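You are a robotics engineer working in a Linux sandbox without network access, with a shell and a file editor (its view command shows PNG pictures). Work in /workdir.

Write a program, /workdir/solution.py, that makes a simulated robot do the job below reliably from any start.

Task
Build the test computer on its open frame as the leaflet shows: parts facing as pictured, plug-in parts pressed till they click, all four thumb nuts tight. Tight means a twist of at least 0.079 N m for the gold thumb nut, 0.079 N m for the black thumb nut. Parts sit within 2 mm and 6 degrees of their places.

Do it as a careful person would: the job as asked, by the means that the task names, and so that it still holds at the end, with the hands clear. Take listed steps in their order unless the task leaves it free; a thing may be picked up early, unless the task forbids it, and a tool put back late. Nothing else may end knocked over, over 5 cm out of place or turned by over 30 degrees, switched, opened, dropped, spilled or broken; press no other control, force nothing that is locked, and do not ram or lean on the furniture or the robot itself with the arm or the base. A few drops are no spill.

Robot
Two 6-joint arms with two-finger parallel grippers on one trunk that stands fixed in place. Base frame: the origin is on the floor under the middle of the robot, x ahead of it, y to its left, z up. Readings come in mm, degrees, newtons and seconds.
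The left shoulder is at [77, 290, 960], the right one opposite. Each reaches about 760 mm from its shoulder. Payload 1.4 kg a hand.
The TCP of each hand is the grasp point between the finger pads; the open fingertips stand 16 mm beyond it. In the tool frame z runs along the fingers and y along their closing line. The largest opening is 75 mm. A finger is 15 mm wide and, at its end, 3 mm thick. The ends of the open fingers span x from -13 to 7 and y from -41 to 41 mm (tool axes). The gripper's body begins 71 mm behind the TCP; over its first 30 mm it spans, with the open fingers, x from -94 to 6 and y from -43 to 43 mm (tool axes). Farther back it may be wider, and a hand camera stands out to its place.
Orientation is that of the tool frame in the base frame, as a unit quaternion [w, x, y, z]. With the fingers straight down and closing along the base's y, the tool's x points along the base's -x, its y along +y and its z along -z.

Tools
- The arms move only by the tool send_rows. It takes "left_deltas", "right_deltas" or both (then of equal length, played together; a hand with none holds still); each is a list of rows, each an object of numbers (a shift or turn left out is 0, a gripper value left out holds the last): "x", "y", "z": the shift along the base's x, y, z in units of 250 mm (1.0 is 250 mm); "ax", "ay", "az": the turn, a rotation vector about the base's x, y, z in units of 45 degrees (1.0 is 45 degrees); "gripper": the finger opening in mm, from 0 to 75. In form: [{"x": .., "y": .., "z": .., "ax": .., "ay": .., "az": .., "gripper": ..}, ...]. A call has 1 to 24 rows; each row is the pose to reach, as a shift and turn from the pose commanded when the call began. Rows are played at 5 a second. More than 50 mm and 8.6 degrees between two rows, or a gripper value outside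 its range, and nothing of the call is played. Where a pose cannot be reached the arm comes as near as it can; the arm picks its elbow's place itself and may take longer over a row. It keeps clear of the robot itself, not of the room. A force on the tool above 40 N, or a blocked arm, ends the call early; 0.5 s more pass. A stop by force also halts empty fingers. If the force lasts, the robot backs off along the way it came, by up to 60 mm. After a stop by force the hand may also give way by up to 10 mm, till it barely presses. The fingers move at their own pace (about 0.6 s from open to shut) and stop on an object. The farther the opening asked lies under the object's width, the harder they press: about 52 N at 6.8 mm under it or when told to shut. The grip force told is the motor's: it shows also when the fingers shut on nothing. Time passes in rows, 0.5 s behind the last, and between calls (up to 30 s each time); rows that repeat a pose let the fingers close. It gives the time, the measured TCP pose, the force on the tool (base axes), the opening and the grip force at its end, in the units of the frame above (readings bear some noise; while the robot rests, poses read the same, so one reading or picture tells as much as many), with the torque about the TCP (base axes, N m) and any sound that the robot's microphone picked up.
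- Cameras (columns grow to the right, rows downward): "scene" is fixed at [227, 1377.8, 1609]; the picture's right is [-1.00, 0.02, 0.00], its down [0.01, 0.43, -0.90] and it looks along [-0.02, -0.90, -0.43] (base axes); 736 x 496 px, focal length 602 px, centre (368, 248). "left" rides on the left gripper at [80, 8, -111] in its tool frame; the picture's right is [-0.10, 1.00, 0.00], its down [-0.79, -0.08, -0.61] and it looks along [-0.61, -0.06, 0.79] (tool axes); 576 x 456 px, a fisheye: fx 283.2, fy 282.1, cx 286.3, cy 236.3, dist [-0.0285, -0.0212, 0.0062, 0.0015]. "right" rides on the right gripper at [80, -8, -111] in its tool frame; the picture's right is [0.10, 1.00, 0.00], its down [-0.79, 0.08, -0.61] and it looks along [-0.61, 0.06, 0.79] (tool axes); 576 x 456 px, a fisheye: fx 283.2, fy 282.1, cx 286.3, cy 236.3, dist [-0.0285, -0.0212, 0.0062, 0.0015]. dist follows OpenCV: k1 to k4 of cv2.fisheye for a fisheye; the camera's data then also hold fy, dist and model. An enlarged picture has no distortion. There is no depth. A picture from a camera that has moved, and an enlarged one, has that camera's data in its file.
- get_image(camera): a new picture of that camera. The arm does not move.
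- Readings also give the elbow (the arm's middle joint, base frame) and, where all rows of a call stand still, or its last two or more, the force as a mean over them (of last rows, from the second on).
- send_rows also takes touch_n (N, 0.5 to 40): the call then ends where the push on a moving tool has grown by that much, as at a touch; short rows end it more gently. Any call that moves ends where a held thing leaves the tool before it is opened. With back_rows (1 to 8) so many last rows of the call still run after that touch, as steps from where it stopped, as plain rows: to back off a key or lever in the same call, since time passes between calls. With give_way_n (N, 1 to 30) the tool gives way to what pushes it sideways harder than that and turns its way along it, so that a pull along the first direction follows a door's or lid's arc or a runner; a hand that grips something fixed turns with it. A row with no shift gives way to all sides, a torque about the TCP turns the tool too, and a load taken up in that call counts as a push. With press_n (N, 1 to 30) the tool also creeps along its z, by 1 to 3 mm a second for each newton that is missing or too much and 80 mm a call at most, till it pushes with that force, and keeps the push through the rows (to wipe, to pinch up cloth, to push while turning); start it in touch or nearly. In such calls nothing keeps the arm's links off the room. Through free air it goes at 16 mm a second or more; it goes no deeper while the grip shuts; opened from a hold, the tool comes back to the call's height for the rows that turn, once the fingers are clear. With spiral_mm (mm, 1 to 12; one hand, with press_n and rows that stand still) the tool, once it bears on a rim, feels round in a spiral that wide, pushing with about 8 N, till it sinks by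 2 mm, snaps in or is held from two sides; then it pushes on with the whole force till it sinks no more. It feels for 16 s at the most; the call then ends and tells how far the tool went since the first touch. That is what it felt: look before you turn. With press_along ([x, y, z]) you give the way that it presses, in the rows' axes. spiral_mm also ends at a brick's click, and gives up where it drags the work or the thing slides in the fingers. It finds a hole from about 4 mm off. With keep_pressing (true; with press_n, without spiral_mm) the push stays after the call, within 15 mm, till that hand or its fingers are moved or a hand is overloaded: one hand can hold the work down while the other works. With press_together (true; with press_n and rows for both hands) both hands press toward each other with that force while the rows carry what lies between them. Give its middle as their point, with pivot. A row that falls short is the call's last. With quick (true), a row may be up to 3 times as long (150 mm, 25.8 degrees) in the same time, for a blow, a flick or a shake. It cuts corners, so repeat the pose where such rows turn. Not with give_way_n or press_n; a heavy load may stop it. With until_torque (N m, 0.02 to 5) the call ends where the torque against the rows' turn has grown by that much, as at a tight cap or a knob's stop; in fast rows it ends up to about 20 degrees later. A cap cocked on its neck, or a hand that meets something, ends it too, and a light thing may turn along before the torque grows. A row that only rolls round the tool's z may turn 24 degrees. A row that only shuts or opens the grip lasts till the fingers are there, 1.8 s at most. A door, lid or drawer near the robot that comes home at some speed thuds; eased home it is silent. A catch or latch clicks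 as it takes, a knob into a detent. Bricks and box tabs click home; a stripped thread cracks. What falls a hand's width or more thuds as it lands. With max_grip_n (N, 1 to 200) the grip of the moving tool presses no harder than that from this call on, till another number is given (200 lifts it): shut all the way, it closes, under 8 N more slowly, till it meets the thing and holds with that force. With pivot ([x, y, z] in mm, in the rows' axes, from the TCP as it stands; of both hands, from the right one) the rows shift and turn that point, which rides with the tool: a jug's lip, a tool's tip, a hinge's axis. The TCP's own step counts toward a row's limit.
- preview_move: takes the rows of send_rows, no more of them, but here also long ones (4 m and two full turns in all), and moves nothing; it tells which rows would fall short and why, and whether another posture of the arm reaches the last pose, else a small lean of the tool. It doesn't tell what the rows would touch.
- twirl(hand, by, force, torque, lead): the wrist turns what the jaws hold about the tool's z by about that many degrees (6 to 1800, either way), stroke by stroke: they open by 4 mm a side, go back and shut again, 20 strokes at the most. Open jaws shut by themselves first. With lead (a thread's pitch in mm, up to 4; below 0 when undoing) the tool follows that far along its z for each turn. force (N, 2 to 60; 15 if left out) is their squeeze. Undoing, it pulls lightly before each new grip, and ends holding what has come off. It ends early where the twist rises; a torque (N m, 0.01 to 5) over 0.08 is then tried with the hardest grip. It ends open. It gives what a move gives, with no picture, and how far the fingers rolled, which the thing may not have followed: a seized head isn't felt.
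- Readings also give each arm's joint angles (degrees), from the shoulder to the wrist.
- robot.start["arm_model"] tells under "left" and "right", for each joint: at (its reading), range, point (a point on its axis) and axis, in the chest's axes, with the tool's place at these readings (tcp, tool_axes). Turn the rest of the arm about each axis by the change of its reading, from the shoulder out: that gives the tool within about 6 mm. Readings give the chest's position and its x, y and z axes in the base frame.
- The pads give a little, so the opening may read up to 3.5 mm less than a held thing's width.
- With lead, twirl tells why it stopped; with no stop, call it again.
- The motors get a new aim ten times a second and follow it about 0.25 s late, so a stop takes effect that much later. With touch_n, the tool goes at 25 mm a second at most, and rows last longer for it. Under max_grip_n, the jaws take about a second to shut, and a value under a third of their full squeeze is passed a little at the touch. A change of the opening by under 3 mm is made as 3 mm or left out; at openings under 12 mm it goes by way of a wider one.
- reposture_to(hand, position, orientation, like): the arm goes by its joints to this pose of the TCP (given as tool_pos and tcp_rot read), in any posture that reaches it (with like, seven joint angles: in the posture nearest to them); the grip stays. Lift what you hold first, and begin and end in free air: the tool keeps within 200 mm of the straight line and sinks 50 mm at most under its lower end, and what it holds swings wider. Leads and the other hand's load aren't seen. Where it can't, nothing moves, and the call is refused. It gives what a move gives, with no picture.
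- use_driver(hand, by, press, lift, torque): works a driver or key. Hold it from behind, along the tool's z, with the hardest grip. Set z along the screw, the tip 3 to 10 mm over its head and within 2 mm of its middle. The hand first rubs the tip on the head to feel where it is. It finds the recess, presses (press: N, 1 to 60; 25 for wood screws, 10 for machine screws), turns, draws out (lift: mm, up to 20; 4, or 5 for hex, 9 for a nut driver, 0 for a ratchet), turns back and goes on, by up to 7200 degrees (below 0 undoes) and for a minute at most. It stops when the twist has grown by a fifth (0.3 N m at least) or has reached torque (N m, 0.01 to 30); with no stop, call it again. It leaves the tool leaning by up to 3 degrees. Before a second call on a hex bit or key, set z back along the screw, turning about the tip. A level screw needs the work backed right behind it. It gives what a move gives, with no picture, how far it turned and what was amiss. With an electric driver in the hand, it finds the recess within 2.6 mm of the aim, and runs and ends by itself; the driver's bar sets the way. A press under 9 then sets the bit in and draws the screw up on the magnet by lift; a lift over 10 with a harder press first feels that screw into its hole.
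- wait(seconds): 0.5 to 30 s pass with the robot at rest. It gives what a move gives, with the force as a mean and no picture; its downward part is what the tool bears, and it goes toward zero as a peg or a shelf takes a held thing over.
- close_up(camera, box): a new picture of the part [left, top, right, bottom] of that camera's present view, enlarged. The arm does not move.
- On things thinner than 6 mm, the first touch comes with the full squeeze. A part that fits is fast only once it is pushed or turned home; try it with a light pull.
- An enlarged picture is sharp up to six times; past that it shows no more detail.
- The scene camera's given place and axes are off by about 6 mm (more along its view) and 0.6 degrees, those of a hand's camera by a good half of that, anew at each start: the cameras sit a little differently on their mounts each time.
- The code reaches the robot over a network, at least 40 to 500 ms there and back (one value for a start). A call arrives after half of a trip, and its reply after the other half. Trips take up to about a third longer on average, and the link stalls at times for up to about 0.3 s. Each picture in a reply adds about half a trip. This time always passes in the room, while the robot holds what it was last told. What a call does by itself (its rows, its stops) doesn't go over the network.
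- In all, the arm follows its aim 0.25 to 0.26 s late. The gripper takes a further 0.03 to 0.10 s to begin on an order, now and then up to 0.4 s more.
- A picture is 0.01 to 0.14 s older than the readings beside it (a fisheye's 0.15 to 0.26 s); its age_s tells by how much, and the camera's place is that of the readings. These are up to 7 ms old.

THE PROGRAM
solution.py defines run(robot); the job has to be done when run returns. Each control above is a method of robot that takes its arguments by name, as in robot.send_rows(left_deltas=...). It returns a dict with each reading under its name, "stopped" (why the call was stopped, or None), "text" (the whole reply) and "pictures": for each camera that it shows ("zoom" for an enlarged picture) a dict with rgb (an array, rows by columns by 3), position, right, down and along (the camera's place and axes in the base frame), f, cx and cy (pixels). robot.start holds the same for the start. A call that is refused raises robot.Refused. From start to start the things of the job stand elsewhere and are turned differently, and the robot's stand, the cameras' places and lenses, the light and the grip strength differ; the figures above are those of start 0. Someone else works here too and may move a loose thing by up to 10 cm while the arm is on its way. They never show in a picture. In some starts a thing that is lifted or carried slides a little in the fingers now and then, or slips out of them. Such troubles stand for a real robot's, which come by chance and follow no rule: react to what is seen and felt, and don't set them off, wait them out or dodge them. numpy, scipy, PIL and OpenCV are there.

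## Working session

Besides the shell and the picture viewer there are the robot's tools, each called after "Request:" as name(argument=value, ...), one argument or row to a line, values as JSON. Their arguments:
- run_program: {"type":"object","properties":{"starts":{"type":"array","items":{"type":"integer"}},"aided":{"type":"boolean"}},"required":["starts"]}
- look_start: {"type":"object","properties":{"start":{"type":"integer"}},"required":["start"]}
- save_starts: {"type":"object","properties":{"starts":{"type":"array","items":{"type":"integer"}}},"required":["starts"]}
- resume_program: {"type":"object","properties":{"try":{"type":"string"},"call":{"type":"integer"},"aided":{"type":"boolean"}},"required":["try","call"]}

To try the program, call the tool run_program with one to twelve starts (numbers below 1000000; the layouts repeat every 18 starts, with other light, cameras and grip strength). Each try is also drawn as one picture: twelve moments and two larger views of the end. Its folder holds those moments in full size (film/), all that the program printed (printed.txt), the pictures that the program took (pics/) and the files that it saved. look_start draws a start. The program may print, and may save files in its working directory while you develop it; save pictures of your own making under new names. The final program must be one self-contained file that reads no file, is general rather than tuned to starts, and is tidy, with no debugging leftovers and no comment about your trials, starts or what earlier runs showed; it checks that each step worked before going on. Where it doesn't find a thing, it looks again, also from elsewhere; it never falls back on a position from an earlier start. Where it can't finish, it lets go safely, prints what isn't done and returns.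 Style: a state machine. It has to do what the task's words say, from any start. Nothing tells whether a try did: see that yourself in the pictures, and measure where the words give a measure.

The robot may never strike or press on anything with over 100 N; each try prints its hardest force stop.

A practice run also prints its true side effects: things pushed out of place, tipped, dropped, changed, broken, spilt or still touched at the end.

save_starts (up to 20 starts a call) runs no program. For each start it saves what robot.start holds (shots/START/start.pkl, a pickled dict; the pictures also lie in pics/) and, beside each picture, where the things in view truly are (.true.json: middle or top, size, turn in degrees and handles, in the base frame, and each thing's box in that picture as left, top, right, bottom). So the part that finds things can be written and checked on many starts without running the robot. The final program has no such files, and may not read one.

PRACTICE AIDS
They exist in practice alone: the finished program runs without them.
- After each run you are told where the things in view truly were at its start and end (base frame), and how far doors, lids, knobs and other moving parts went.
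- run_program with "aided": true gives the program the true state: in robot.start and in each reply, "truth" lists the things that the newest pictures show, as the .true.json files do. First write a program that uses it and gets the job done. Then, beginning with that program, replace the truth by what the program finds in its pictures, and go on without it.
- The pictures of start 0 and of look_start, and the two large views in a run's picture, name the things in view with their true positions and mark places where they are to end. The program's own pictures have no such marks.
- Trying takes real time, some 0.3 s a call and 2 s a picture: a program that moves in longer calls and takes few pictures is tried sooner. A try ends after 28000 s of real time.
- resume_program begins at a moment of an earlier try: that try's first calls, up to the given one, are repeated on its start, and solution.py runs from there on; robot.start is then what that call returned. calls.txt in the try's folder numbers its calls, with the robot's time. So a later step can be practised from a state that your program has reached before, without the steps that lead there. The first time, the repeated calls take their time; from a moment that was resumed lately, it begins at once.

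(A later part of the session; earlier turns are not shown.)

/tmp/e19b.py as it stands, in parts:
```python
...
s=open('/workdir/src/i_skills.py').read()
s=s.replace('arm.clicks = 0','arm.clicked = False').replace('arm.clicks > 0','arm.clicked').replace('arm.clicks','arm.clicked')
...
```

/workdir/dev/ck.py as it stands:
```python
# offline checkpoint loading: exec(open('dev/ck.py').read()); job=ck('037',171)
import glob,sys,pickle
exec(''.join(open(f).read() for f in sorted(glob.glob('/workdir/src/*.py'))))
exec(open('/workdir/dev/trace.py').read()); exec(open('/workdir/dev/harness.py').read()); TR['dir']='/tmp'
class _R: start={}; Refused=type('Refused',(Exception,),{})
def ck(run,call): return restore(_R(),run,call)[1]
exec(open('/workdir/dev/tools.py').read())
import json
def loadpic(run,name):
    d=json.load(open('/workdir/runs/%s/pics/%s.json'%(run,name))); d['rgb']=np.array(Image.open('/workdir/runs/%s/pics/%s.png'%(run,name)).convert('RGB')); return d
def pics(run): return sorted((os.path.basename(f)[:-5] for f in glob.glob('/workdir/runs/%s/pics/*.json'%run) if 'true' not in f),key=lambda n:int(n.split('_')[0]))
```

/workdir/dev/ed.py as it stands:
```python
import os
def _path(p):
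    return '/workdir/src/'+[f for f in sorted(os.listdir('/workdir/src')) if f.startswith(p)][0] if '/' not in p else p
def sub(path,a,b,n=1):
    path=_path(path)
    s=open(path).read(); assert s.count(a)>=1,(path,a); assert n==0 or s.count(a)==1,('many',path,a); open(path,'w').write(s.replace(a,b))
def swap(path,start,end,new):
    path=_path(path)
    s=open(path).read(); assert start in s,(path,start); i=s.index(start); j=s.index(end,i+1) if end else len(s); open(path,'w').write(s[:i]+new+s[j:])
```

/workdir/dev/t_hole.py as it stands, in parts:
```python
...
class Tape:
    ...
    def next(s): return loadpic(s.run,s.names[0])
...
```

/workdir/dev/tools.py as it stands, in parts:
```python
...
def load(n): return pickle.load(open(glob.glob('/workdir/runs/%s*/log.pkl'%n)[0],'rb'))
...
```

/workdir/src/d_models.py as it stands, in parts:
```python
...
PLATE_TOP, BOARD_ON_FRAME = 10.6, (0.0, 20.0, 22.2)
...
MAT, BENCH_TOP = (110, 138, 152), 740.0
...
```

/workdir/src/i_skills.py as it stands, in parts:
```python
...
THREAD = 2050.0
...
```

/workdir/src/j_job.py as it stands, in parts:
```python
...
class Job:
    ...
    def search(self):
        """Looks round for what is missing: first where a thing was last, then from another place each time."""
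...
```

View /workdir/runs/068_start145/film.png

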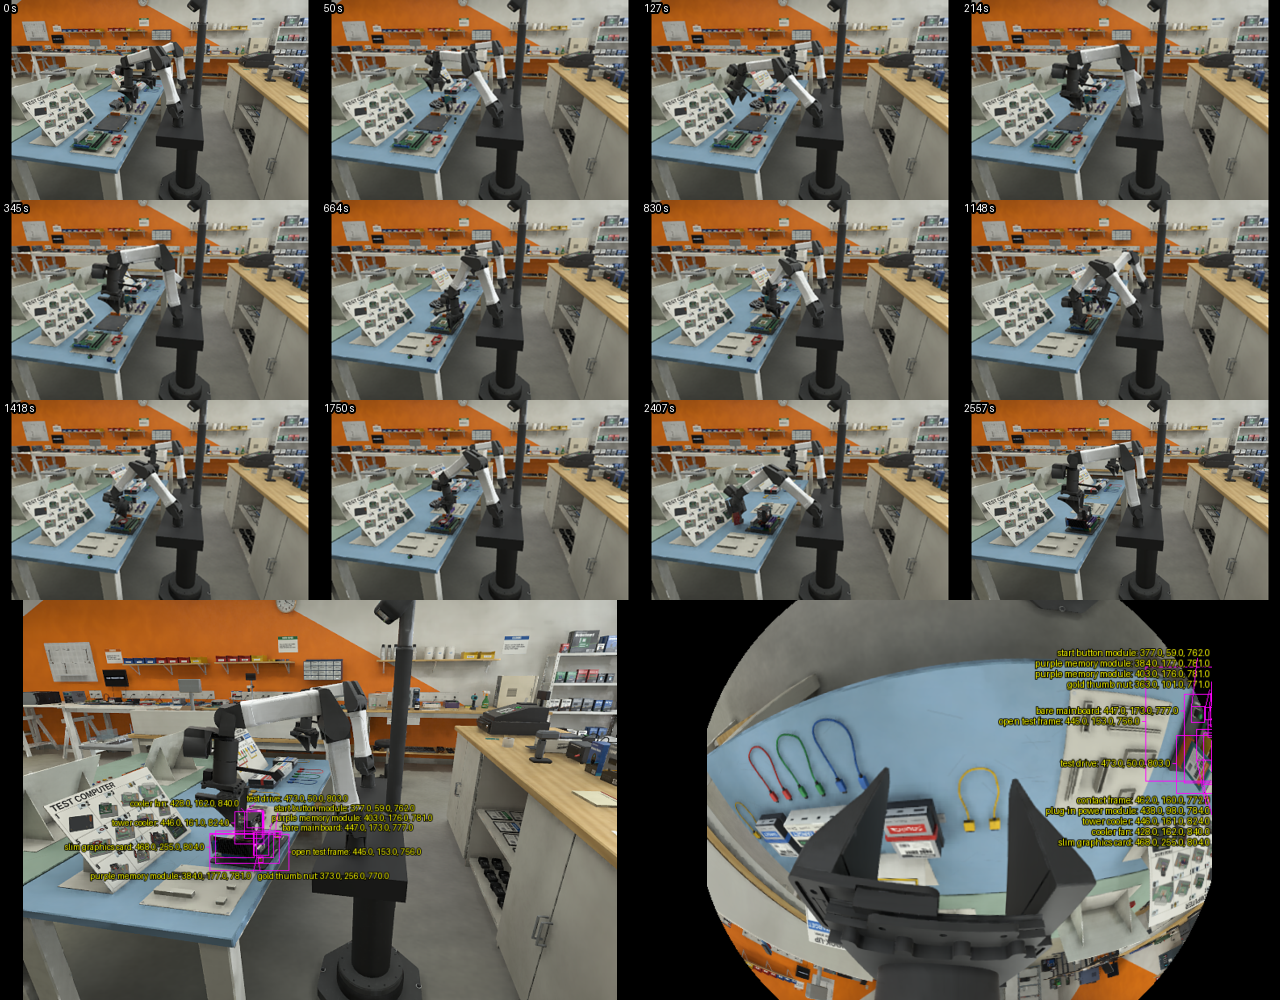

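```bash
cd /workdir; f=runs/068_start145/printed.txt; awk '/checkpoint 262 /,/checkpoint 436 /' $f | grep -E "checkpoint|^stroke|^strokes|^hole|^inspect|Trouble|^catch|^start|^thread|^bear|^lower|^stir|^lift|^fast" | cut -c1-150; grep -E "meas gold" $f | awk '$1>0' | tail -4 | cut -c1-140; grep -n "def fasten" -A48 src/i_skills.py; grep -n "^THREAD\|THREAD *=" src/*.py
```

```text
== checkpoint 262 accept mainboard t=512 real=702
== checkpoint 262 pick gold nut t=512 real=708
hole gold nut 14.85 1.0001649 0.91
== checkpoint 272 deliver gold nut t=540 real=729
lower [-0.08 -0.19] [4.87 4.87] [ 0.2 -0.4  0.5] 
start nut -120 2.89 3.67 [ 1.3 -1.3 -6.7] 12.5
== checkpoint 282 tighten gold nut t=566 real=764
strokes left -1.0 240
stroke True 240.0 0.33 0.02 12.7 [-0.4   0.18  0.49] 
stroke True 480.0 0.78 -0.01 12.7 [-0.25 -0.34  1.  ] 
stroke True 720.0 0.33 -0.02 12.5 [-0.19  0.38  0.9 ] 
stroke True 960.0 0.34 0.02 12.5 [-0.11  0.29  0.7 ] 
stroke True 1200.0 0.24 0.01 12.5 [0.1  0.07 0.35] 
stroke True 1440.0 0.2 0.01 12.5 [-0.03  0.7   0.63] 
stroke True 1680.0 0.71 -0.03 12.5 [-0.01 -0.02  1.32] 
stroke True 1920.0 0.59 -0.0 12.5 [0.49 0.97 0.95] 
stroke True 2160.0 1.01 0.07 12.7 [-0.05  0.51  0.7 ] 
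stroke True 2400.0 1.13 0.12 12.7 [-0.24 -0.09  0.7 ] 
stroke True 2470.0 1.12 0.13 12.7 [-0.53 -0.18  0.68] 
== checkpoint 309 check gold nut t=668 real=873
inspect [-0.34 -0.13] 0.01 0.01
== checkpoint 311 accept gold nut t=670 real=875
== checkpoint 311 pick gold nut t=670 real=881
== checkpoint 321 put_down gold nut t=699 real=905
Trouble in 'put_down': the left arm was stopped: stopped in row 7 (left hand): the held thing left the tool; the commanded pose is now the measured on
== checkpoint 323 recover gold nut t=707 real=911
== checkpoint 327 search gold nut t=713 real=913
hole gold nut 14.85 1.0001476 0.91
== checkpoint 333 pick gold nut t=718 real=925
hole gold nut 14.85 0.9923914 0.91
Trouble in 'pick': the gold nut is not between the fingers
== checkpoint 340 recover gold nut t=737 real=936
== checkpoint 344 review gold nut t=744 real=939
hole gold nut 14.85 1.0018799 0.89
== checkpoint 351 pick gold nut t=749 real=951
hole gold nut 14.85 0.9852411 0.91
== checkpoint 361 deliver gold nut t=778 real=967
lower [-0.02  0.81] [7.46 7.46] [ 0.2 -0.5  3.2] 
bear 4.0 [-0.26  0.95] [7.47 7.47] [-1.6  0.8  3.5] 
stir [-0.27  0.78] [7.33 7.33] [0.6 0.1 4. ] 
start nut -120 6.69 16.02 [ 0.9 -0.3 -0.6] 12.5
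lower [-0.26  0.99] [7.27 7.27] [-0.3 -0.7  2.2] 
bear 4.0 [-0.28  1.34] [7.21 7.21] [0.4 0.5 1.9] 
stir [-0.06  1.07] [6.92 6.92] [-0.1  0.7  3.2] 
start nut -120 6.35 15.37 [-1.2  0.6 -0.4] 12.5
lower [0.09 0.89] [7.53 7.53] [ 0.7 -0.3  3.6] 
bear 4.0 [0.29 0.85] [7.43 7.43] [-1.4  0.5  2.5] 
stir [-0.49  0.26] [7.23 7.23] [-0.3  0.6  3.2] 
start nut -120 6.6 16.38 [-0.2 -0.7 -0.6] 12.5
lower [1.06 0.65] [7.65 7.65] [0.5 0.2 4. ] 
bear 4.0 [0.97 0.82] [7.62 7.62] [-1.6 -0.5  3.3] 
stir [0.8  0.62] [7.38 7.38] [-0.1  0.3  4.1] 
start nut -120 6.82 17.28 [ 0.5 -1.1 -1.4] 12.5
lower [-0.42 -1.26] [4.82 4.82] [1.  1.1 2. ] 
start nut -120 3.71 4.83 [ 0.7  0.7 -6.7] 12.5
== checkpoint 409 tighten gold nut t=914 real=1121
strokes left -1.0 240
stroke True 240.0 0.6 0.0 13.0 [-1.14  0.58  0.01] 
stroke True 480.0 0.55 0.04 13.0 [-0.55  0.88  0.43] 
stroke True 720.0 0.19 -0.01 13.0 [-0.74  0.89  0.44] 
stroke True 960.0 0.25 0.04 13.0 [-0.54  1.2  -0.06] 
stroke True 1200.0 0.6 0.0 13.0 [-1.13  0.52 -0.32] 
stroke True 1440.0 0.24 0.04 13.0 [-0.53  0.9  -0.08] 
stroke True 1680.0 0.6 0.02 12.7 [-1.22  0.31 -0.4 ] 
stroke True 1920.0 0.54 -0.0 12.7 [-0.12  0.89 -0.25] 
stroke True 2160.0 1.01 0.14 12.5 [-0.93  0.83  0.18] 
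stroke True 2230.0 0.86 0.12 12.7 [-1.42  0.54 -0.02] 
== checkpoint 434 check gold nut t=1007 real=1214
inspect [-0.08 -0.24] 0.48 0.48
== checkpoint 436 accept gold nut t=1009 real=1216
105 meas gold nut      ok  q0.48 s0.41 c0.56 n243 su0.3 tw[-0.1  0.   0.2 -0.1  0.1  0. ] @[362.1 104.1 773.4]
107 meas gold nut      ok  q0.48 s0.39 c0.58 n242 su0.3 tw[-0.  -0.   0.  -0.1  0.1  0. ] @[362.2 103.2 773. ]
109 meas gold nut      ok  q0.47 s0.39 c0.56 n244 su0.3 tw[-0.1  0.   0.3 -0.   0.1  0. ] @[362.4 104.9 774.1]
111 meas gold nut      ok  q0.73 s0.65 c0.82 n358 su1.0 tw[ 0.1  0.4  1.2 -0.5 -0.4 -0. ] @[362.  104.4 763.8]
702:    def fasten(self, move, seat):
703-        """Starts a held nut on its stud and lets go of it."""
704-        arm, thing = move.arm, move.arm.load
705-        self.carry_to(arm, thing, seat)
706-        seat.snug, seat.turned = 0, 0.0
707-        self.start_nut(arm, thing, seat)
708-        self.ease(arm)
709-        self.let_go(arm, 21.0)
710-        self.withdraw(arm, 18.0)
711-
712-    def tighten(self, thing, seat):
713-        """Turns a started nut stroke by stroke down its whole thread, and on until the wrist has twice felt it tight."""
714-        def worth(option):
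715-            return option[1] + 90 * (gap(option[0].tool, thing.pose)[0] < 60)
716-
717-        thing.put_on(self.scene.computer, raised(seat.local, 3.0), variances((0.3, 0.3, 2.0, 0.5, 0.5, 1.0)))
718-        arm, _, end, angle = max(((arm, *self.strokes(arm, thing, seat)) for arm in self.arms), key=worth)
719-        trace("strokes", arm.side, end[2, 2], angle)
720-        if angle < 30:
721-            raise Trouble(f"no hand can go round the {thing.name}")
722-        end = self.stand_round(arm, thing, seat, end)
723-        middle = self.place(seat)[:3, 3]
724-        for _ in range(math.ceil(3400 / angle)):
725-            stroke = min(angle, 70) if seat.snug else angle
726-            arm.spin(end, stroke, 22.0, middle=middle, opening=21.0)
727-            seat.turned, held = seat.turned + stroke, False
728-            with contextlib.suppress(Trouble):
729-                arm.spin(turned_about(end, middle, rz(stroke)), -stroke, 18.0, middle=middle, opening=0.0)
730-                held = arm.holds(thing.width)
731-            lag, torque = arm.chain.mirror * (arm.posture.q[5] - arm.aim[5]), -arm.moment @ arm.tool[:3, 2]
732-            trace("stroke", held, seat.turned, lag, torque, arm.opening, (arm.tool - end)[:3, 3], arm.heard)
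733-            seat.snug += seat.turned > THREAD and (not held or lag > 1.15 or lag > 0.8 and torque > 0.1)
734-            if seat.snug >= 2:
735-                seat.fast = True
736-                arm.grip(21.0)
737-                self.expect(thing, seat)
738-                self.withdraw(arm, 25.0)
739-                return arm
740-            if not held:
741-                arm.grip(21.0)
742-                raise Trouble(f"the fingers have slipped off the {thing.name}")
743-        raise Trouble(f"the {thing.name} does not get tight")
744-
745-    def stand_round(self, arm, thing, seat, tool):
746-        """Brings the open fingers round a nut on its stud."""
747-        local = inverse(self.place(seat)) @ tool
748-        if gap(arm.tool, thing.pose)[0] < 60 and not seat.turned:
749-            arm.follow([arm.calibration.exact(raised(tool, 18.0))])
750-        else:
src/i_skills.py:86:THREAD = 2050.0
```

```bash
cd /workdir; cat > /tmp/n.py <<'E'
import re,glob
rows=[]
for d in sorted(glob.glob('runs/06[678]_*')):
    st=None;S=[];ins=None
    for l in open(d+'/printed.txt'):
        if l.startswith('start nut'): st=l.split()[3:5]; S=[]
        elif l.startswith('stroke '): p=l.split(); S.append((p[1],float(p[2]),float(p[3]),float(p[4])))
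        elif l.startswith('inspect'): ins=l.split()[-1]
        elif re.search(r'checkpoint \d+ accept (gold|black) nut',l) and st:
            first=next((k for k,s in enumerate(S) if s[1]>1700 and (s[3]>0.095 or s[0]=='False')),None)
            rows.append((l.split()[4],float(ins),d[5:],st,[(int(s[1]),s[2],s[3]) for s in S[-3:]]))
for kind in ('gold',):
    R=sorted((r for r in rows if r[0]==kind),key=lambda r:-r[1])
    print(len(R),[r[1] for r in R])
    for r in R[:9]: print(r[1:])
import collections
print(collections.Counter((round(float(r[3][0])),r[4][-2][0]//100*100) for r in rows if r[0]=='gold').most_common())
print('weakest'); 
for r in sorted(rows,key=lambda r:max(s[2] for s in r[4][-2:]))[:8]: print(r)
E
python3 /tmp/n.py; f=$(ls shots/*/pics/*.true.json | head -1); python3 -c "
import json;d=json.load(open('$f'));print([x for x in (d if isinstance(d,list) else d['things']) if 'nut' in str(x)][:1])"; grep -n "def start_nut" -A32 src/i_skills.py
```

```text
68 [1.25, 0.88, 0.76, 0.73, 0.72, 0.71, 0.71, 0.69, 0.65, 0.63, 0.63, 0.57, 0.56, 0.55, 0.55, 0.52, 0.52, 0.52, 0.52, 0.51, 0.49, 0.48, 0.48, 0.46, 0.46, 0.45, 0.44, 0.43, 0.41, 0.37, 0.37, 0.36, 0.36, 0.34, 0.33, 0.33, 0.33, 0.32, 0.32, 0.32, 0.32, 0.31, 0.31, 0.3, 0.3, 0.29, 0.29, 0.29, 0.28, 0.26, 0.25, 0.23, 0.23, 0.21, 0.21, 0.2, 0.13, 0.12, 0.05, 0.01, 0.0, -0.07, -0.24, -0.25, -0.25, -0.36, -0.42, -0.54]
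(1.25, '067_start135', ['3.98', '6.7'], [(920, 0.76, 0.03), (1050, 0.87, 0.13), (1120, 1.12, 0.12)])
(0.88, '067_start128', ['5.84', '5.81'], [(2070, 0.96, 0.09), (2300, 1.37, 0.12), (2370, 1.26, 0.1)])
(0.76, '066_start115', ['3.91', '4.87'], [(1920, 0.53, 0.01), (2160, 2.05, 0.22), (2230, 1.96, 0.21)])
(0.73, '066_start110', ['4.33', '4.73'], [(2070, 0.36, 0.03), (2300, 2.01, 0.22), (2370, 2.28, 0.28)])
(0.72, '068_start159', ['4.28', '5.03'], [(2070, 0.75, -0.0), (2300, 1.24, 0.12), (2370, 1.54, 0.1)])
(0.71, '066_start114', ['4.25', '5.21'], [(1920, 0.48, 0.03), (2160, 1.2, 0.11), (2230, 1.51, 0.1)])
(0.71, '067_start136', ['5.48', '6.8'], [(1980, 0.32, 0.02), (2200, 1.59, 0.15), (2270, 1.34, 0.16)])
(0.69, '068_start143', ['4.46', '5.41'], [(1840, 0.18, -0.02), (2070, 1.45, 0.12), (2140, 2.32, 0.24)])
(0.65, '067_start141', ['3.6', '4.66'], [(1840, 0.15, 0.01), (2070, 1.25, 0.04), (2140, 2.09, 0.2)])
[((4, 2100), 20), ((4, 2000), 10), ((3, 2000), 9), ((4, 2300), 6), ((3, 2100), 5), ((5, 2300), 4), ((4, 2200), 3), ((5, 2200), 2), ((5, 2000), 2), ((4, 2400), 1), ((3, 2200), 1), ((2, 2100), 1), ((6, 2300), 1), ((4, 1000), 1), ((4, 5500), 1), ((3, 2400), 1)]
weakest
('gold', 0.36, '067_start142', ['3.75', '6.0'], [(5440, 0.81, 0.04), (5550, -0.0, -0.0), (5620, 1.25, 0.08)])
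('gold', 0.37, '068_start143', ['4.0', '5.09'], [(2070, 1.03, 0.05), (2300, 1.18, 0.08), (2370, 1.18, 0.06)])
('gold', 0.26, '066_start120', ['2.33', '3.26'], [(1920, 0.92, -0.0), (2160, 1.27, 0.07), (2230, 1.59, 0.09)])
('gold', -0.25, '066_start117', ['3.58', '5.68'], [(1950, 0.43, 0.04), (2080, 1.39, 0.08), (2150, 1.44, 0.1)])
('gold', 0.71, '066_start114', ['4.25', '5.21'], [(1920, 0.48, 0.03), (2160, 1.2, 0.11), (2230, 1.51, 0.1)])
('black', -0.3, '066_start117', ['2.98', '5.67'], [(2310, 0.75, 0.01), (2450, -0.08, -0.01), (2520, 1.2, 0.11)])
('gold', 0.32, '067_start140', ['4.47', '4.48'], [(1920, 0.77, 0.04), (2160, 1.62, 0.11), (2230, 0.92, 0.11)])
('gold', 0.41, '066_start114', ['3.58', '4.94'], [(1920, 0.64, 0.04), (2160, 1.16, 0.12), (2230, 1.64, 0.09)])
[{'name': 'gold thumb nut', 'centre': [363.0, 226.0, 747.0], 'size': [14.0, 14.0, 15.0], 'yaw': -22.0, 'tilt': 0, 'foot_top_z': [740.0, 755.0], 'box': [342, 144, 354, 155]}]
673:    def start_nut(self, arm, thing, seat):
674-        """Gets a held nut onto its stud and turns it until it holds against a light pull."""
675-        for radius in (1.5, 2.0, 2.0, 2.5, 3.0):
676-            self.feel_in(arm, thing, seat, radius)
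677-            start, middle = arm.tool, thing.pose[:3, 3]
678-            angle = np.clip(self.orbit(arm, raised(start, 6.0), middle, self.scene.relief())[0], -120, -40)
679-            arm.spin(start, angle, 7.0, -4.0 * UP, middle)
680-            low = self.miss(thing, seat)[1].max()
681-            arm.push(arm.tool, 6.5 * UP, np.zeros(3))
682-            high = self.miss(thing, seat)[1].max()
683-            trace("start nut", angle, low, high, arm.force, arm.opening)
684-            self.check_hold(arm)
685-            if high < low + 4.5:
686-                return
687-            self.withdraw(arm, 12.0)
688-            arm.spin(arm.tool, -angle, 12.0)
689-        raise Trouble(f"the {thing.name} does not catch its thread")
690-
691-    def strokes(self, arm, thing, seat):
692-        """The worth of the handiest stroke round a nut's place, the hand's pose at its end and its angle."""
693-        middle, relief, options = self.place(seat)[:3, 3], self.scene.relief(thing), []
694-        way = middle - arm.chain.base
695-        for pitch, swing in itertools.product((0, 10, 20, 30, 40), (0, 45, -45)):
696-            axes = hand_axes(math.degrees(math.atan2(way[1], way[0])) + swing, pitch)
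697-            tool = pose(middle + UP * (seat.early + 3.0 + 0.4 * (pitch > 0)) - axes @ (0.1 * pitch, 0.0, TIP - 3.0), axes)
698-            first, last = self.orbit(arm, tool, middle, relief, 38)
699-            options.append((last - first - 1.5 * pitch - 200 * (last - first < 40), turned_about(tool, middle, rz(first)), last - first))
700-        return max(options, key=lambda option: option[0])
701-
702-    def fasten(self, move, seat):
703-        """Starts a held nut on its stud and lets go of it."""
704-        arm, thing = move.arm, move.arm.load
705-        self.carry_to(arm, thing, seat)
```

```bash
cd /workdir; export OMP_NUM_THREADS=1; cat > /tmp/t.py <<'E'
exec(open('/workdir/dev/ck.py').read())
job=ck('068_start145',434)
print(job.goal.local[:3,3], job.thing.shape.corners[:,2].min(), job.thing.shape.corners[:,2].max(), BENCH_TOP, PLATE_TOP)
E
python3 /tmp/t.py; grep -n "def nut_model" -A8 src/d_models.py; ls runs/068_start145/pics | awk -F_ '$1>=425 && $1<=440' | head; grep -n "def seats" -A22 src/i_skills.py | cut -c1-170
```

```text
[-78.  -58.   22.2] -0.02 14.85 740.0 10.6
107:def nut_model(knurl, top):
108-    return Shape([rod(0, 0, 13.55, (0, 13.55), knurl), rod(0, 0, (13.55, 10.1), (13.55, 14.85), top),
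109-                  rod(0, 0, 4.5, (-0.02, 1), PITCH, sides=10)])
110-
111-
112-def heat_sink_model():
113-    pins = [box(span(4.5 * i, 2.1), span(4.5 * j, 2.1), (4.8, 17.9), (42, 70, 115))
114-            for i in range(-2, 3) for j in range(-2, 3)]
115-    shadow = box((-9.6, 9.6), (-9.6, 9.6), (4.6, 4.85), (26, 44, 76), sharp=False)
427_zoom.json
427_zoom.png
437_zoom.json
437_zoom.png
62:def seats(computer):
63-    """The leaflet's steps in their order."""
64-    def on_board(x, y, z):
65-        return pose(np.add(BOARD_ON_FRAME, (x, y, z)))
66-
67-    x, y = CPU_AT
68-    steps = [("mainboard", on_board(0, 0, 0), 9.3),
69-             *(("gold nut", on_board(-HOLE_SPREAD, side * HOLE_SPREAD, 0), 7.7, "screwed", 8.5) for side in (1, -1)),
70-             ("processor", on_board(x, y, 3.3), 2.5),
71-             ("contact frame", on_board(x, y, 5.9), 13.7),
72-             ("heat sink", on_board(-13, 53, 1), 3.8, "plugged"),
73-             *(("black nut", on_board(x, y + side * STUD_SPREAD, 12.9), 6.7, "screwed", 6.5) for side in (1, -1)),
74-             ("power module", on_board(-4, -76, 1), 9.9, "plugged"),
75-             *(("memory", on_board(slot, 0, 1), 5.9, "plugged") for slot in (-44, -63)),
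76-             ("cooler", on_board(x, y, 7.6), 5.3, "plugged"),
77-             ("fan", on_board(x + CRADLE_AT[0], y, 7.6 + CRADLE_AT[2] + 40), 18.0, "plugged", 10.0, 16.0),
78-             ("button", pose((-62, -99, PLATE_TOP)), 5.2, "plugged"),
79-             ("drive", pose((35, -101, PLATE_TOP + 1)), 21.0, "plugged"),
80-             ("card", on_board(16, 76, 1), 9.3, "plugged")]
81-    return [Seat(computer, *step) for step in steps]
82-
83-
84-# --------------------------------------------------------------------- skills
```

```bash
cd /workdir; cat > /tmp/n2.py <<'E'
import re,glob
import numpy as np
rows=[]
for d in sorted(glob.glob('runs/06[678]_*')):
    st=None;S=[];arm=None
    for l in open(d+'/printed.txt'):
        if l.startswith('start nut'): st=l.split()[3:5]; S=[]
        elif l.startswith('strokes '): arm=l.split()[1:]
        elif l.startswith('stroke '): p=l.split(); S.append((p[1],float(p[2]),float(p[3]),float(p[4]),float(p[5])))
        elif re.search(r'checkpoint \d+ accept (gold|black) nut',l) and st and len(S)>4:
            free=[s for s in S if s[1]<1850 and s[0]=='True']
            last=[s for s in S[-3:] if s[0]=='True' and s[1]>2000]
            if not free or not last: continue
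            bl,bt=np.median([s[2] for s in free]),np.median([s[3] for s in free])
            rows.append((max(s[3] for s in last)-bt,max(s[2] for s in last)-bl,d[5:],l.split()[4],arm,bl,bt,max(s[2] for s in free),max(s[3] for s in free),[(int(s[1]),s[2],s[3]) for s in S[-4:]],S[-2][4]))
rows.sort(key=lambda r:r[0]+r[1]*0.13)
for r in rows[:9]: print('%.2f %.2f'%r[:2],r[2][5:],r[3],r[4],'base %.2f %.2f max %.2f %.2f'%r[5:9],r[9],r[10])
a=np.array([r[:2] for r in rows]); print(len(a),np.percentile(a,[5,25,50,75,95],axis=0).T, np.polyfit(a[:,1],a[:,0],1))
E
python3 /tmp/n2.py; grep -n "def spin" -A16 src/f_arm.py; grep -n "def play" -A30 src/f_arm.py
```

```text
0.01 0.67 tart142 gold ['left', '-0.77', '110'] base 0.58 0.07 max 0.88 0.18 [(5370, 0.08, -0.02), (5440, 0.81, 0.04), (5550, -0.0, -0.0), (5620, 1.25, 0.08)] 0.0
0.08 0.53 tart153 black ['left', '-0.87', '140'] base 0.65 0.05 max 1.01 0.11 [(1820, 0.74, -0.03), (1960, 0.66, 0.05), (2100, 1.18, 0.11), (2170, 1.16, 0.13)] 12.7
0.07 0.69 tart153 gold ['left', '-0.77', '130'] base 0.58 0.06 max 0.91 0.14 [(1820, 0.45, -0.02), (1950, 0.66, 0.06), (2080, 1.27, 0.13), (2150, 1.27, 0.1)] 12.5
0.08 0.61 tart117 black ['left', '-0.87', '140'] base 0.59 0.03 max 0.90 0.16 [(2240, 0.02, -0.04), (2310, 0.75, 0.01), (2450, -0.08, -0.01), (2520, 1.2, 0.11)] 0.0
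0.06 0.81 tart143 gold ['left', '-0.98', '230'] base 0.37 0.02 max 0.75 0.03 [(1840, 0.5, 0.0), (2070, 1.03, 0.05), (2300, 1.18, 0.08), (2370, 1.18, 0.06)] 12.7
0.05 0.89 tart124 black ['left', '-0.77', '120'] base 0.47 0.08 max 0.71 0.14 [(1920, 0.62, 0.01), (2040, 0.39, 0.01), (2160, 1.36, 0.1), (2230, 1.02, 0.13)] 12.6
0.12 0.46 tart145 gold ['left', '-1.0', '240'] base 0.55 0.02 max 0.60 0.04 [(1680, 0.6, 0.02), (1920, 0.54, -0.0), (2160, 1.01, 0.14), (2230, 0.86, 0.12)] 12.5
0.13 0.56 tart135 black ['left', '-0.87', '140'] base 0.80 0.07 max 0.92 0.15 [(1890, 0.54, 0.07), (2030, 0.69, 0.05), (2170, 1.36, 0.15), (2240, 1.15, 0.2)] 12.6
0.13 0.60 tart140 gold ['left', '-1.0', '240'] base 0.57 0.03 max 0.78 0.04 [(1680, 0.34, 0.03), (1920, 0.22, 0.04), (2160, 1.16, 0.16), (2230, 1.17, 0.11)] 12.6
134 [[0.08    0.14    0.1925  0.23    0.29   ]
 [0.69475 1.085   1.36    1.59875 1.89375]] [0.13501568 0.00870973]
240:    def spin(self, tool, angle, step, force=np.zeros(3), middle=None, opening=None):
241-        """Turns the hand from a pose about a vertical axis, by so many degrees a row, after setting the fingers."""
242-        count, middle = math.ceil(abs(angle) / step), tool[:3, 3] if middle is None else middle
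243-        shares = np.r_[0.5, np.arange(1.5, count + 1), count + 1] / (count + 1)
244-        path = [self.calibration.exact(turned_about(tool, middle, rz(angle * share))) for share in shares]
245-        aims = [aim + self.yielding(q, force, np.zeros(3)) for aim, q in zip(self.commands(path), path)]
246-        self.play([self.aim] * (opening is not None) + [*aims, aims[-1]], opening, quick=step > 7)
247-        self.goal = path[-1]
248-
249-    def holds(self, width):
250-        """Whether the shut fingers stand far enough apart to have a thing of some width between them."""
251-        return self.opening > max(0.85 * width - 1.5, width - 7.0)
252-
253-    def grip(self, opening):
254-        for _ in range(3):
255-            self.note(self.robot.send_rows(**{self.side + "_deltas": [{"gripper": float(np.clip(opening, 0, 75))}] * 2}))
256-            if not self.reply["stopped"]:
85:    def play(self, aims, opening=None, **options):
86-        """Sends joint commands as rows."""
87-        aims = [np.clip(aim, np.maximum(JOINT_LOW, (-180, -180, LEAST_BEND - 6.0, -180, -180, -180)) + 0.1, JOINT_HIGH - 0.1) for aim in aims]
88-        longest = np.array([46.0, 8.2]) * (3 if options.get("quick") else 1)
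89-        tools = [self.chain.tool(aim) for aim in (self.aim, *aims)]
90-        counts = [math.floor((gap(a, b) / longest).max()) + 1 for a, b in zip(tools, tools[1:])]
91-        aims = [aim for a, b, count in zip([self.aim, *aims], aims, counts) for aim in np.linspace(a, b, count + 1)[1:]]
92-        while aims:
93-            part, aims, start = aims[:24], aims[24:], self.chain.tool(self.aim)
94-            steps = [np.r_[(tool[:3, 3] - start[:3, 3]) / 250, turn_of(tool[:3, :3] @ start[:3, :3].T) / 45]
95-                     for tool in map(self.chain.tool, part)]
96-            rows = [dict(zip(("x", "y", "z", "ax", "ay", "az"), map(float, step))) for step in steps]
97-            if opening is not None:
98-                rows[0]["gripper"] = opening
99-            self.note(self.robot.send_rows(**{self.side + "_deltas": rows}, **options))
100-            self.calibration.wander(np.abs(part[-1] - self.aim).max())
101-            for aim in part:
102-                self.posture.trend = np.clip(self.posture.trend + (aim - self.aim) / self.LAG, -1, 1)
103-                self.aim = aim
104-            if self.reply["stopped"] or "out of reach" in self.reply["text"]:
105-                reason = self.reply["stopped"] or "out of reach"
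106-                self.relax()
107-                raise Trouble(f"the {self.side} arm was stopped: {reason}")
108-
109-    def relax(self):
110-        """Makes the present pose the commanded one."""
111-        self.aim, self.goal = self.posture.q.copy(), self.posture.q.copy()
112-        self.restate()
113-
114-    def restate(self):
115-        """Names the commanded pose outright, since rows only ever add to it."""
```

```bash
cd /workdir; cat > /tmp/e.py <<'E'
exec(open('/workdir/dev/ed.py').read())
sub('i_skills','''            seat.snug += seat.turned > THREAD and (not held or lag > 1.15 or lag > 0.8 and torque > 0.1)
            if seat.snug >= 2:
''','''            hard = not held or lag > 1.4
            seat.snug += seat.turned > THREAD and (hard or lag > 1.15 or lag > 0.8 and torque > 0.1)
            if seat.snug >= 2 and (hard or seat.turned > THREAD + 330):
''')
E
python3 /tmp/e.py; cat mk.py; cat src/j_job.py
```

```text
#!/usr/bin/env python3
"""mk.py [dev script] -> solution.py (with trace + harness); mk.py final -> clean build"""
import sys,glob,re
src=''.join(open(f).read() for f in sorted(glob.glob('/workdir/src/*.py')))
if sys.argv[1]=='final':
    out=re.sub(r'(?m)^\s*trace\(.*\)\n','',src)
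else:
    out=src+'\n'+open('/workdir/dev/trace.py').read()+open('/workdir/dev/harness.py').read()+open(sys.argv[1]).read()
    for a in sys.argv[2:]: out+='\n'+a
compile(out,'solution.py','exec'); open('/workdir/solution.py','w').write(out)


# ------------------------------------------------------------------- the job

class Job:
    """The build as a state machine. Each state is a method that gives the name of the next one."""

    PATIENCE, PRESSES = 12, 6

    def __init__(self, robot):
        self.robot, self.scene = robot, Scene(robot)
        self.skills = Skills(self.scene)
        self.planner, self.arms = self.skills.planner, self.scene.arms
        self.steps = seats(self.scene.computer)
        self.goal = self.thing = self.move = self.hand = self.berth = self.failed = None
        self.pulls, self.lookouts, self.coaxings, self.examinations, self.start_afresh = 8, -1, 0, 0, False
        self.state, self.troubles, self.searches = "survey", 0, 0
        self.shunned, self.set_aside, self.pressed_again = [], [], []

    def advance(self):
        try:
            self.state = getattr(self, self.state)()
        except Exception as trouble:
            print(f"Trouble in '{self.state}': {trouble}")
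            trace("why", trouble, (Trouble, self.robot.Refused))
            self.troubles, self.failed = self.troubles + 1, self.state
            self.state = "recover" if self.troubles < self.PATIENCE else "finish"

    def survey(self):
        for arm in self.arms:
            self.skills.park(arm)
        for arm, outlook in itertools.product(self.arms, OUTLOOKS):
            self.skills.look_from(arm, outlook, first=True)
        return "choose"

    def choose(self):
        """Takes up the next step of the leaflet, once the frame stands within easy reach."""
        if self.loosened():
            return "press_again"
        if not self.steps:
            return "finish"
        self.goal = self.steps[0]
        if self.scene.computer.local is None or (self.searches < 3 and self.strays()):
            return "search"
        acquainted = len(self.scene.placed()) == len(self.scene.things) and all(arm.oriented for arm in self.arms)
        if self.lookouts < 2 * len(NOOKS) - 1 and not acquainted:
            return "search"
        if any(arm.load and (self.start_afresh or not self.pulls and arm.load.name != self.goal.name) for arm in self.arms):
            self.goal = Aside(None)
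            return self.decide([])
        self.start_afresh = False
        if self.pulls:
            return "arrange"
        litter = [thing for thing in self.scene.litter() if thing.name != self.goal.name]
        if litter and self.troubles < 4 and not any(arm.load for arm in self.arms):
            self.goal = Aside(None)
            return self.decide(litter)
        things = [thing for thing in self.scene.named(self.goal.name) if thing.local is not None]
        for thing in things:
            if thing.hand is None and not (thing.certain or lies_flat(thing) or self.examinations > 6):
                self.thing = thing
                return "examine"
            if thing.hand is None and gap(thing.pose, self.skills.place(self.goal))[0] < 9 + self.goal.rim * self.goal.plugged:
                self.thing = thing
                if self.goal.screwed or self.goal.fast:
                    return "accept" if self.goal.fast else "tighten"
                self.goal.align(thing)
                across, heights = self.skills.miss(thing, self.goal)
                if self.goal.plugged and self.goal.holds(norm(across), *heights) and self.goal.presses < self.PRESSES:
                    return "press"
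        return self.decide(things) if things else "search"

    def unclicked(self):
        """How many of the fitted plug-in parts have not clicked, or have popped out again."""
        return sum(seat.plugged for seat in self.scene.fitted) - self.scene.ear.clicks

    def loosened(self):
        """Whether a fitted part has popped out and the hands are free to see to it."""
        free = self.scene.computer.local is not None and not any(arm.load for arm in self.arms)
        return free and self.scene.ear.popped is not None and self.unclicked() > 0 and len(self.pressed_again) < 10

    def strays(self):
        """The things that have gone missing since they were seen."""
        return [thing for thing in self.scene.things if thing.local is None and thing.last is not None]

    def decide(self, things):
        """Plans for the one of some things that is easiest to bring to the goal."""
        held = [arm.load for arm in self.arms if arm.load is not None]
        moves = [(self.planner.plan(thing, self.goal, self.shunned), thing) for thing in held or things]
        self.move, self.thing = min(moves, key=lambda entry: entry[0].cost if entry[0] else np.inf)
        trace("choose", self.thing.name, *((self.move.action, self.move.arm.side, self.move.cost, self.move.opening, (self.move.place @ self.move.grasp)[:3, 2], self.move.place[:3, 3]) if self.move else ()))
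        return self.move.action if self.move else "shed" if held else "coax"

    def arrange(self):
        """Clears the way for the frame and plans the next pull at it."""
        computer = self.scene.computer
        self.berth = self.planner.berth() if self.berth is None else self.berth
        lane = self.planner.lane(self.berth, 22.0)
        things = [thing for thing in self.scene.placed() if thing is not computer and self.scene.is_loose(thing)
                  and lane.distance(apply(thing.pose, thing.shape.corners)).min() <= (-22.0 if thing.shape.radius > 40 else 0.0)]
        if self.planner.remoteness(computer.pose, self.berth) > (25.0 if self.berth[0, 3] < 460 else 12.0) or any(arm.load for arm in self.arms):
            if things and self.troubles < 3 or any(arm.load for arm in self.arms):
                self.goal = Aside(Relief([(lane, pose()), *self.planner.reserved()]))
                return self.decide(things)
            self.move = self.planner.pull(self.berth)
            trace("pull", gap(computer.pose, self.berth), *((self.move.arm.side, self.move.shift, self.move.grasp[:3, 3]) if self.move else ()))
            if self.move is not None:
                self.pulls -= 1
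                return "draw"
        self.pulls = 0
        return "choose"

    def draw(self):
        self.skills.draw(self.move)
        return "choose"

    def search(self):
        """Looks round for what is missing: first where a thing was last, then from another place each time."""
        self.searches += 1
        if self.searches > 44:
            raise Trouble(f"no {self.goal.name} is to be seen")
        if self.strays() and self.searches % 12 in (1, 2):
            self.skills.look_over(self.strays()[0], (0, 50, -50)[self.searches % 3])
        else:
            self.lookouts += 1
            rounds, k = divmod(self.lookouts // 2, len(NOOKS + OUTLOOKS))
            (x, y, z), yaw, pitch = (NOOKS + OUTLOOKS)[k]
            self.skills.look_from(self.arms[self.lookouts % 2], ((x, y - 25 * (rounds % 3), z), yaw + 15 * (rounds % 3), pitch))
        return "choose"

    def examine(self):
        """Finds out which way round the fan stands."""
        self.examinations += 1
        self.skills.examine(self.thing, (30, 0, -30)[self.examinations % 3])
        return "choose"

    def coax(self):
        """Plans for a thing that no grasp fits."""
        self.coaxings += 1
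        self.move = Coaxer(self.planner, self.shunned).plan(self.thing) if self.thing.hand is None and self.coaxings < 40 else None
        if self.move is None:
            return "make_room"
        trace("coax", self.thing.name, self.move.action, self.move.arm.side, self.move.cost, self.move.opening, self.move.shift, self.move.place[:3, 3])
        return self.move.action

    def make_room(self):
        """Sets aside the nearest part that hems a thing in."""
        def apart(other):
            return other.shape.distance(apply(inverse(other.pose) @ self.thing.pose, self.thing.shape.corners)).min()

        others = [other for other in self.scene.placed() if other not in (self.thing, self.scene.computer, *self.set_aside)]
        for other in sorted(others, key=apart) if self.thing.hand is None else ():
            self.move = self.planner.plan(other, Aside(None), self.shunned) if apart(other) < 45 else None
            if self.move is not None:
                self.thing = other
                self.set_aside.append(other)
                return "pick"
        raise Trouble(f"the {self.thing.name} cannot be got hold of")

    def drag(self):
        self.skills.drag(self.move, self.thing)
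        return "take_stock"

    def shove(self):
        self.skills.shove(self.move, self.thing)
        return "take_stock"

    def take_stock(self):
        """Shuns a hold with which a thing has not slid as it should."""
        aim = apply(self.move.place, self.thing.shape.middle)
        if self.thing.local is not None and norm((self.thing.middle - aim)[:2]) > max(0.6 * norm(self.move.shift), 8.0):
            self.shunned.append((self.move.arm, self.move.grasp))
        return "choose"

    def tip_up(self):
        self.skills.tip_up(self.move, self.thing)
        return "choose"

    def pick(self):
        self.skills.pick(self.move, self.thing)
        return "choose"

    def put_down(self):
        self.skills.put_down(self.move)
        return "choose"

    def shed(self):
        self.skills.shed(next(arm for arm in self.arms if arm.load))
        return "choose"

    def hand_over(self):
        self.skills.hand_over(self.move, self.thing)
        return "choose"

    def deliver(self):
        if isinstance(self.goal, Aside):
            return "put_down"
        self.goal.local, self.hand = inverse(self.scene.computer.pose) @ self.move.place, self.move.arm
        if self.goal.screwed:
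            self.skills.fasten(self.move, self.goal)
            return "tighten"
        self.goal.presses = 0
        self.skills.fit(self.move, self.goal)
        return "check"

    def tighten(self):
        self.hand = self.skills.tighten(self.thing, self.goal)
        return "check"

    def check(self):
        """A part is done when it is seen in its place and, if it is to, has clicked or got tight."""
        seat = self.goal
        across, low, high = self.skills.inspect(self.hand, self.thing, seat)
        if seat.plugged and not seat.fast and seat.holds(across, low, high) and seat.presses < self.PRESSES:
            weak = seat.forces and seat.hardest < max(seat.forces)
            if seat.name == "fan" and seat.presses == 2:
                self.thing.certain = False
                return "choose"
            return "refit" if weak and low > 4.0 and seat.presses < 2 else "press"
        if not seat.fast and (across > 2.0 or high > min(2.0, 0.52 * seat.rim) or low + high > seat.rim):
            if across == np.inf:
                self.thing.forget()
            raise Trouble(f"the {self.thing.name} does not sit right")
        return "accept"

    def accept(self):
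        self.skills.join(self.thing, self.steps.pop(0))
        self.troubles, self.searches, self.coaxings, self.shunned, self.set_aside = 0, 0, 0, [], []
        return "choose"

    def refit(self):
        self.goal.presses += 1
        self.move = self.planner.plan(self.thing, self.goal)
        if self.move is not None:
            self.hand = self.move.arm
            self.skills.refit(self.move, self.thing, self.goal)
        return "check" if self.thing.local is not None else "choose"

    def press(self):
        if self.loosened():
            return "press_again"
        try:
            self.hand = self.skills.press(self.thing, self.goal)
        finally:
            self.goal.presses += 1
        return "check"

    def press_again(self):
        """Presses the fitted part that is most likely the one that has popped out."""
        def unlikeliness(seat):
            top = apply(self.skills.place(seat), self.scene.fitted[seat].kind.crown)
            return norm(top - self.scene.ear.popped) + 60.0 * self.pressed_again.count(seat)

        seat = min((seat for seat in self.scene.fitted if seat.plugged), key=unlikeliness)
        seat.presses = min(self.pressed_again.count(seat), 2)
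        self.pressed_again.append(seat)
        self.skills.press_again(seat)
        if self.unclicked() <= 0:
            self.pressed_again = []
        return "choose"

    def recover(self):
        """Gets the hands clear and has the next try go another way."""
        if self.move is not None and self.failed in ("pick", "hand_over", "draw"):
            self.shunned.append((self.move.arm, self.move.grasp))
        for arm in self.arms:
            self.skills.get_clear(arm)
            with contextlib.suppress(self.robot.Refused):
                arm.restate()
        self.start_afresh = self.troubles % 2 == 0
        if any(arm.load and not self.scene.look_at(arm, arm.load, SLIDING, SLIPPED, 0.33 + 0.12 * self.start_afresh) for arm in self.arms):
            return "shed"
        lying = self.thing is not None and self.thing.local is not None and self.thing.hand is None
        return "review" if lying and self.failed in ("pick", "drag", "shove", "tip_up", "make_room") else "choose"

    def review(self):
        """Looks what a mishap has done to a thing and its neighbours. A small thing that nothing fits is made out afresh."""
        self.scene.distrust(self.thing.middle)
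        if self.failed == "make_room" and self.thing.shape.radius < 20:
            self.thing.forget()
        self.skills.look_over(self.thing, (0, 40, -40)[self.troubles % 3])
        stubborn = self.failed == "pick" and self.troubles % 3 == 0 and self.thing.local is not None
        return "coax" if stubborn and self.scene.is_loose(self.thing) else "choose"

    def finish(self):
        """Leaves the hands empty and clear of everything."""
        for arm in sorted(self.arms, key=lambda arm: arm.load is None):
                if self.steps:
                    self.skills.get_clear(arm)
                if arm.load is not None:
                    self.skills.lay_down(arm)
                self.skills.park(arm)
        for step in self.steps:
            print(f"Not done: the {step.name}")
        if self.unclicked() > 0:
            print(f"Not done: {self.unclicked()} of the plug-in parts sit in their sockets but were not heard to click home")


def run(robot):
    job = Job(robot)
    while job.state is not None:
        job.advance()
```

```bash
cd /workdir; grep -n "def note" -A22 src/f_arm.py; grep -n "class Ear" -A20 src/*.py | cut -c1-170; sed -n 1,22p src/a_geom.py; ./mk.py final; cat > /tmp/lint.py <<'E'
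import ast,re,collections
src=open('/workdir/solution.py').read(); tree=ast.parse(src)
words=collections.Counter(re.findall(r'[A-Za-z_]\w*',re.sub(r'(?s)""".*?"""','',src)))
for n in ast.walk(tree):
    if isinstance(n,(ast.FunctionDef,ast.ClassDef)) and words[n.name]<2 and not n.name.startswith('__'): print('unused def',n.name,n.lineno)
    if isinstance(n,(ast.Import,ast.ImportFrom)):
        for a in n.names:
            if words[(a.asname or a.name).split('.')[0]]<2: print('unused import',a.name)
    if isinstance(n,ast.FunctionDef):
        st={};ld=set()
        for m in ast.walk(n):
            if isinstance(m,ast.Name): (st.setdefault(m.id,m.lineno) if isinstance(m.ctx,ast.Store) else ld.add(m.id))
        for a in n.args.args:
            if a.arg not in ld and a.arg!='self': print('unused arg',n.name,a.arg,n.lineno)
        for k,l in st.items():
            if k not in ld and k!='_': print('unused var',n.name,k,l)
for n in tree.body:
    if isinstance(n,ast.Assign):
        for m in ast.walk(n):
            if isinstance(m,ast.Name) and isinstance(m.ctx,ast.Store) and words[m.id]<2: print('unused const',m.id)
stores={m.attr for m in ast.walk(tree) if isinstance(m,ast.Attribute) and isinstance(m.ctx,ast.Store)}
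loads={m.attr for m in ast.walk(tree) if isinstance(m,ast.Attribute) and isinstance(m.ctx,ast.Load)}
print('attrs never read',stores-loads)
import builtins
defined=set(dir(builtins))
for n in ast.walk(tree):
    if isinstance(n,(ast.FunctionDef,ast.ClassDef)): defined.add(n.name)
    if isinstance(n,ast.Name) and isinstance(n.ctx,ast.Store): defined.add(n.id)
    if isinstance(n,ast.arg): defined.add(n.arg)
    if isinstance(n,ast.alias): defined.add((n.asname or n.name).split('.')[0])
    if isinstance(n,ast.ExceptHandler) and n.name: defined.add(n.name)
print('undefined',{n.id for n in ast.walk(tree) if isinstance(n,ast.Name) and n.id not in defined})
print(len(src.splitlines()),max(map(len,src.splitlines())))
E
python3 /tmp/lint.py; grep -n -i "print(\|trace\|open(\|truth\|TODO\|debug\|pickle\|earlier run\|trial" solution.py | cut -c1-170; grep -n "#" solution.py | grep -v "# ---" | cut -c1-170
```

```text
46:    def note(self, reply):
47-        w, x, y, z = reply[self.side + "_tcp_rot"]
48-        self.posture.q = self.chain.joints(pose(reply[self.side + "_tool_pos"], Rotation.from_quat((x, y, z, w)).as_matrix()))
49-        self.opening, self.force = reply[self.side + "_gripper_width"], np.array(reply[self.side + "_ft_force"])
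50-        self.moment = np.array(reply[self.side + "_moment"])
51-        self.reply, self.heard = reply, " ".join(line for line in reply["text"].splitlines() if line.startswith("heard"))
52-        for sound in re.findall("click|snap|pop", self.heard):
53-            self.clicked = sound != "pop"
54-            self.ear.clicks += 1 if self.clicked else -1
55-            self.ear.popped = self.ear.popped if self.clicked else self.tool[:3, 3]
56-
57-    def picture(self, box=None):
58-        """A picture, or an enlarged part of one, taken while the arm is at rest."""
59-        for _ in range(4):
60-            if box is None:
61-                picture = self.robot.get_image(camera=self.side)["pictures"][self.side]
62-            else:
63-                picture = self.robot.close_up(camera=self.side, box=[float(edge) for edge in box])["pictures"]["zoom"]
64-            view, before = View(picture, gain=self.gain), self.posture.q
65-            self.posture.q = self.chain.joints(view.read @ inverse(self.calibration.mount))
66-            if np.abs(self.posture.q - before).max() < 0.4:
67-                break
68-            trace("swinging", self.posture.q - before)
src/f_arm.py:12:class Ear:
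src/f_arm.py-13-    """Counts the push fits that have clicked home and not popped out again, and keeps where a hand was at the last pop."""
src/f_arm.py-14-
src/f_arm.py-15-    def __init__(self):
src/f_arm.py-16-        self.clicks, self.popped = 0, None
src/f_arm.py-17-
src/f_arm.py-18-
src/f_arm.py-19-class Arm:
src/f_arm.py-20-    """One arm. Poses given to it are true ones: it allows for calibration, friction, load and soft joints."""
src/f_arm.py-21-
src/f_arm.py-22-    STIFFNESS = np.array([80.0, 80.0, 80.0, 10.0, 10.0, 10.0]) * 1000 * np.pi / 180
src/f_arm.py-23-    LAG = np.array([0.25, 0.75, 0.6, 0.55, 0.45, 0.33])
src/f_arm.py-24-    RUN_UP = np.array([0.35, 0.8, 0.8, 0.8, 0.7, 0.7])
src/f_arm.py-25-    PACE = np.array([0.2, 0.12, 0.12, 0.16, 0.2, 1.0])
src/f_arm.py-26-
src/f_arm.py-27-    def __init__(self, robot, side, belief, ear):
src/f_arm.py-28-        self.robot, self.side, self.chain, self.ear = robot, side, Chain(side), ear
src/f_arm.py-29-        self.posture, self.clicked = Posture(np.zeros(6), np.zeros(6)), False
src/f_arm.py-30-        self.note(robot.start)
src/f_arm.py-31-        self.aim = self.posture.q.copy()
src/f_arm.py-32-        self.lens = View(robot.start["pictures"][side])
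import contextlib
import copy
import functools
import itertools
import math
import re

import cv2
import numpy as np
from scipy.optimize import brentq
from scipy.sparse import coo_matrix
from scipy.sparse.csgraph import dijkstra
from scipy.spatial import ConvexHull
from scipy.spatial.distance import cdist
from scipy.spatial.transform import Rotation

# ------------------------------------------------------------------ geometry
# Poses are 4x4 matrices, lengths are millimetres and angles are degrees.

UP = np.array([0.0, 0.0, 1.0])


unused def run 3936
unused arg bear_down seat 3347
attrs never read {'force'}
undefined set()
3939 145
727:        trials = []
729:            trial = copy.copy(self)
730:            trial.twist = twist
731:            trials.append(trial.refine(max(1.8, 0.15 * self.doubt)))
732:        return max(trials, key=lambda trial: trial.support - 0.004 * trial.surprise ** 2)
1759:        margin = (8.0 if upset is None else 14.0) + min(1.5 * math.sqrt(np.trace(doubt[:3, :3])), 30.0)
3664:            print(f"Trouble in '{self.state}': {trouble}")
3931:            print(f"Not done: the {step.name}")
3933:            print(f"Not done: {self.unclicked()} of the plug-in parts sit in their sockets but were not heard to click home")
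18:# Poses are 4x4 matrices, lengths are millimetres and angles are degrees.
155:STRAIGHT, LEAST_BEND = 13.8, 32.0  # elbow angles; between the two the arm does not keep steady
795:# A part's axes are those of the finished computer: x away from the viewer of the leaflet, y to the left, z up.
```

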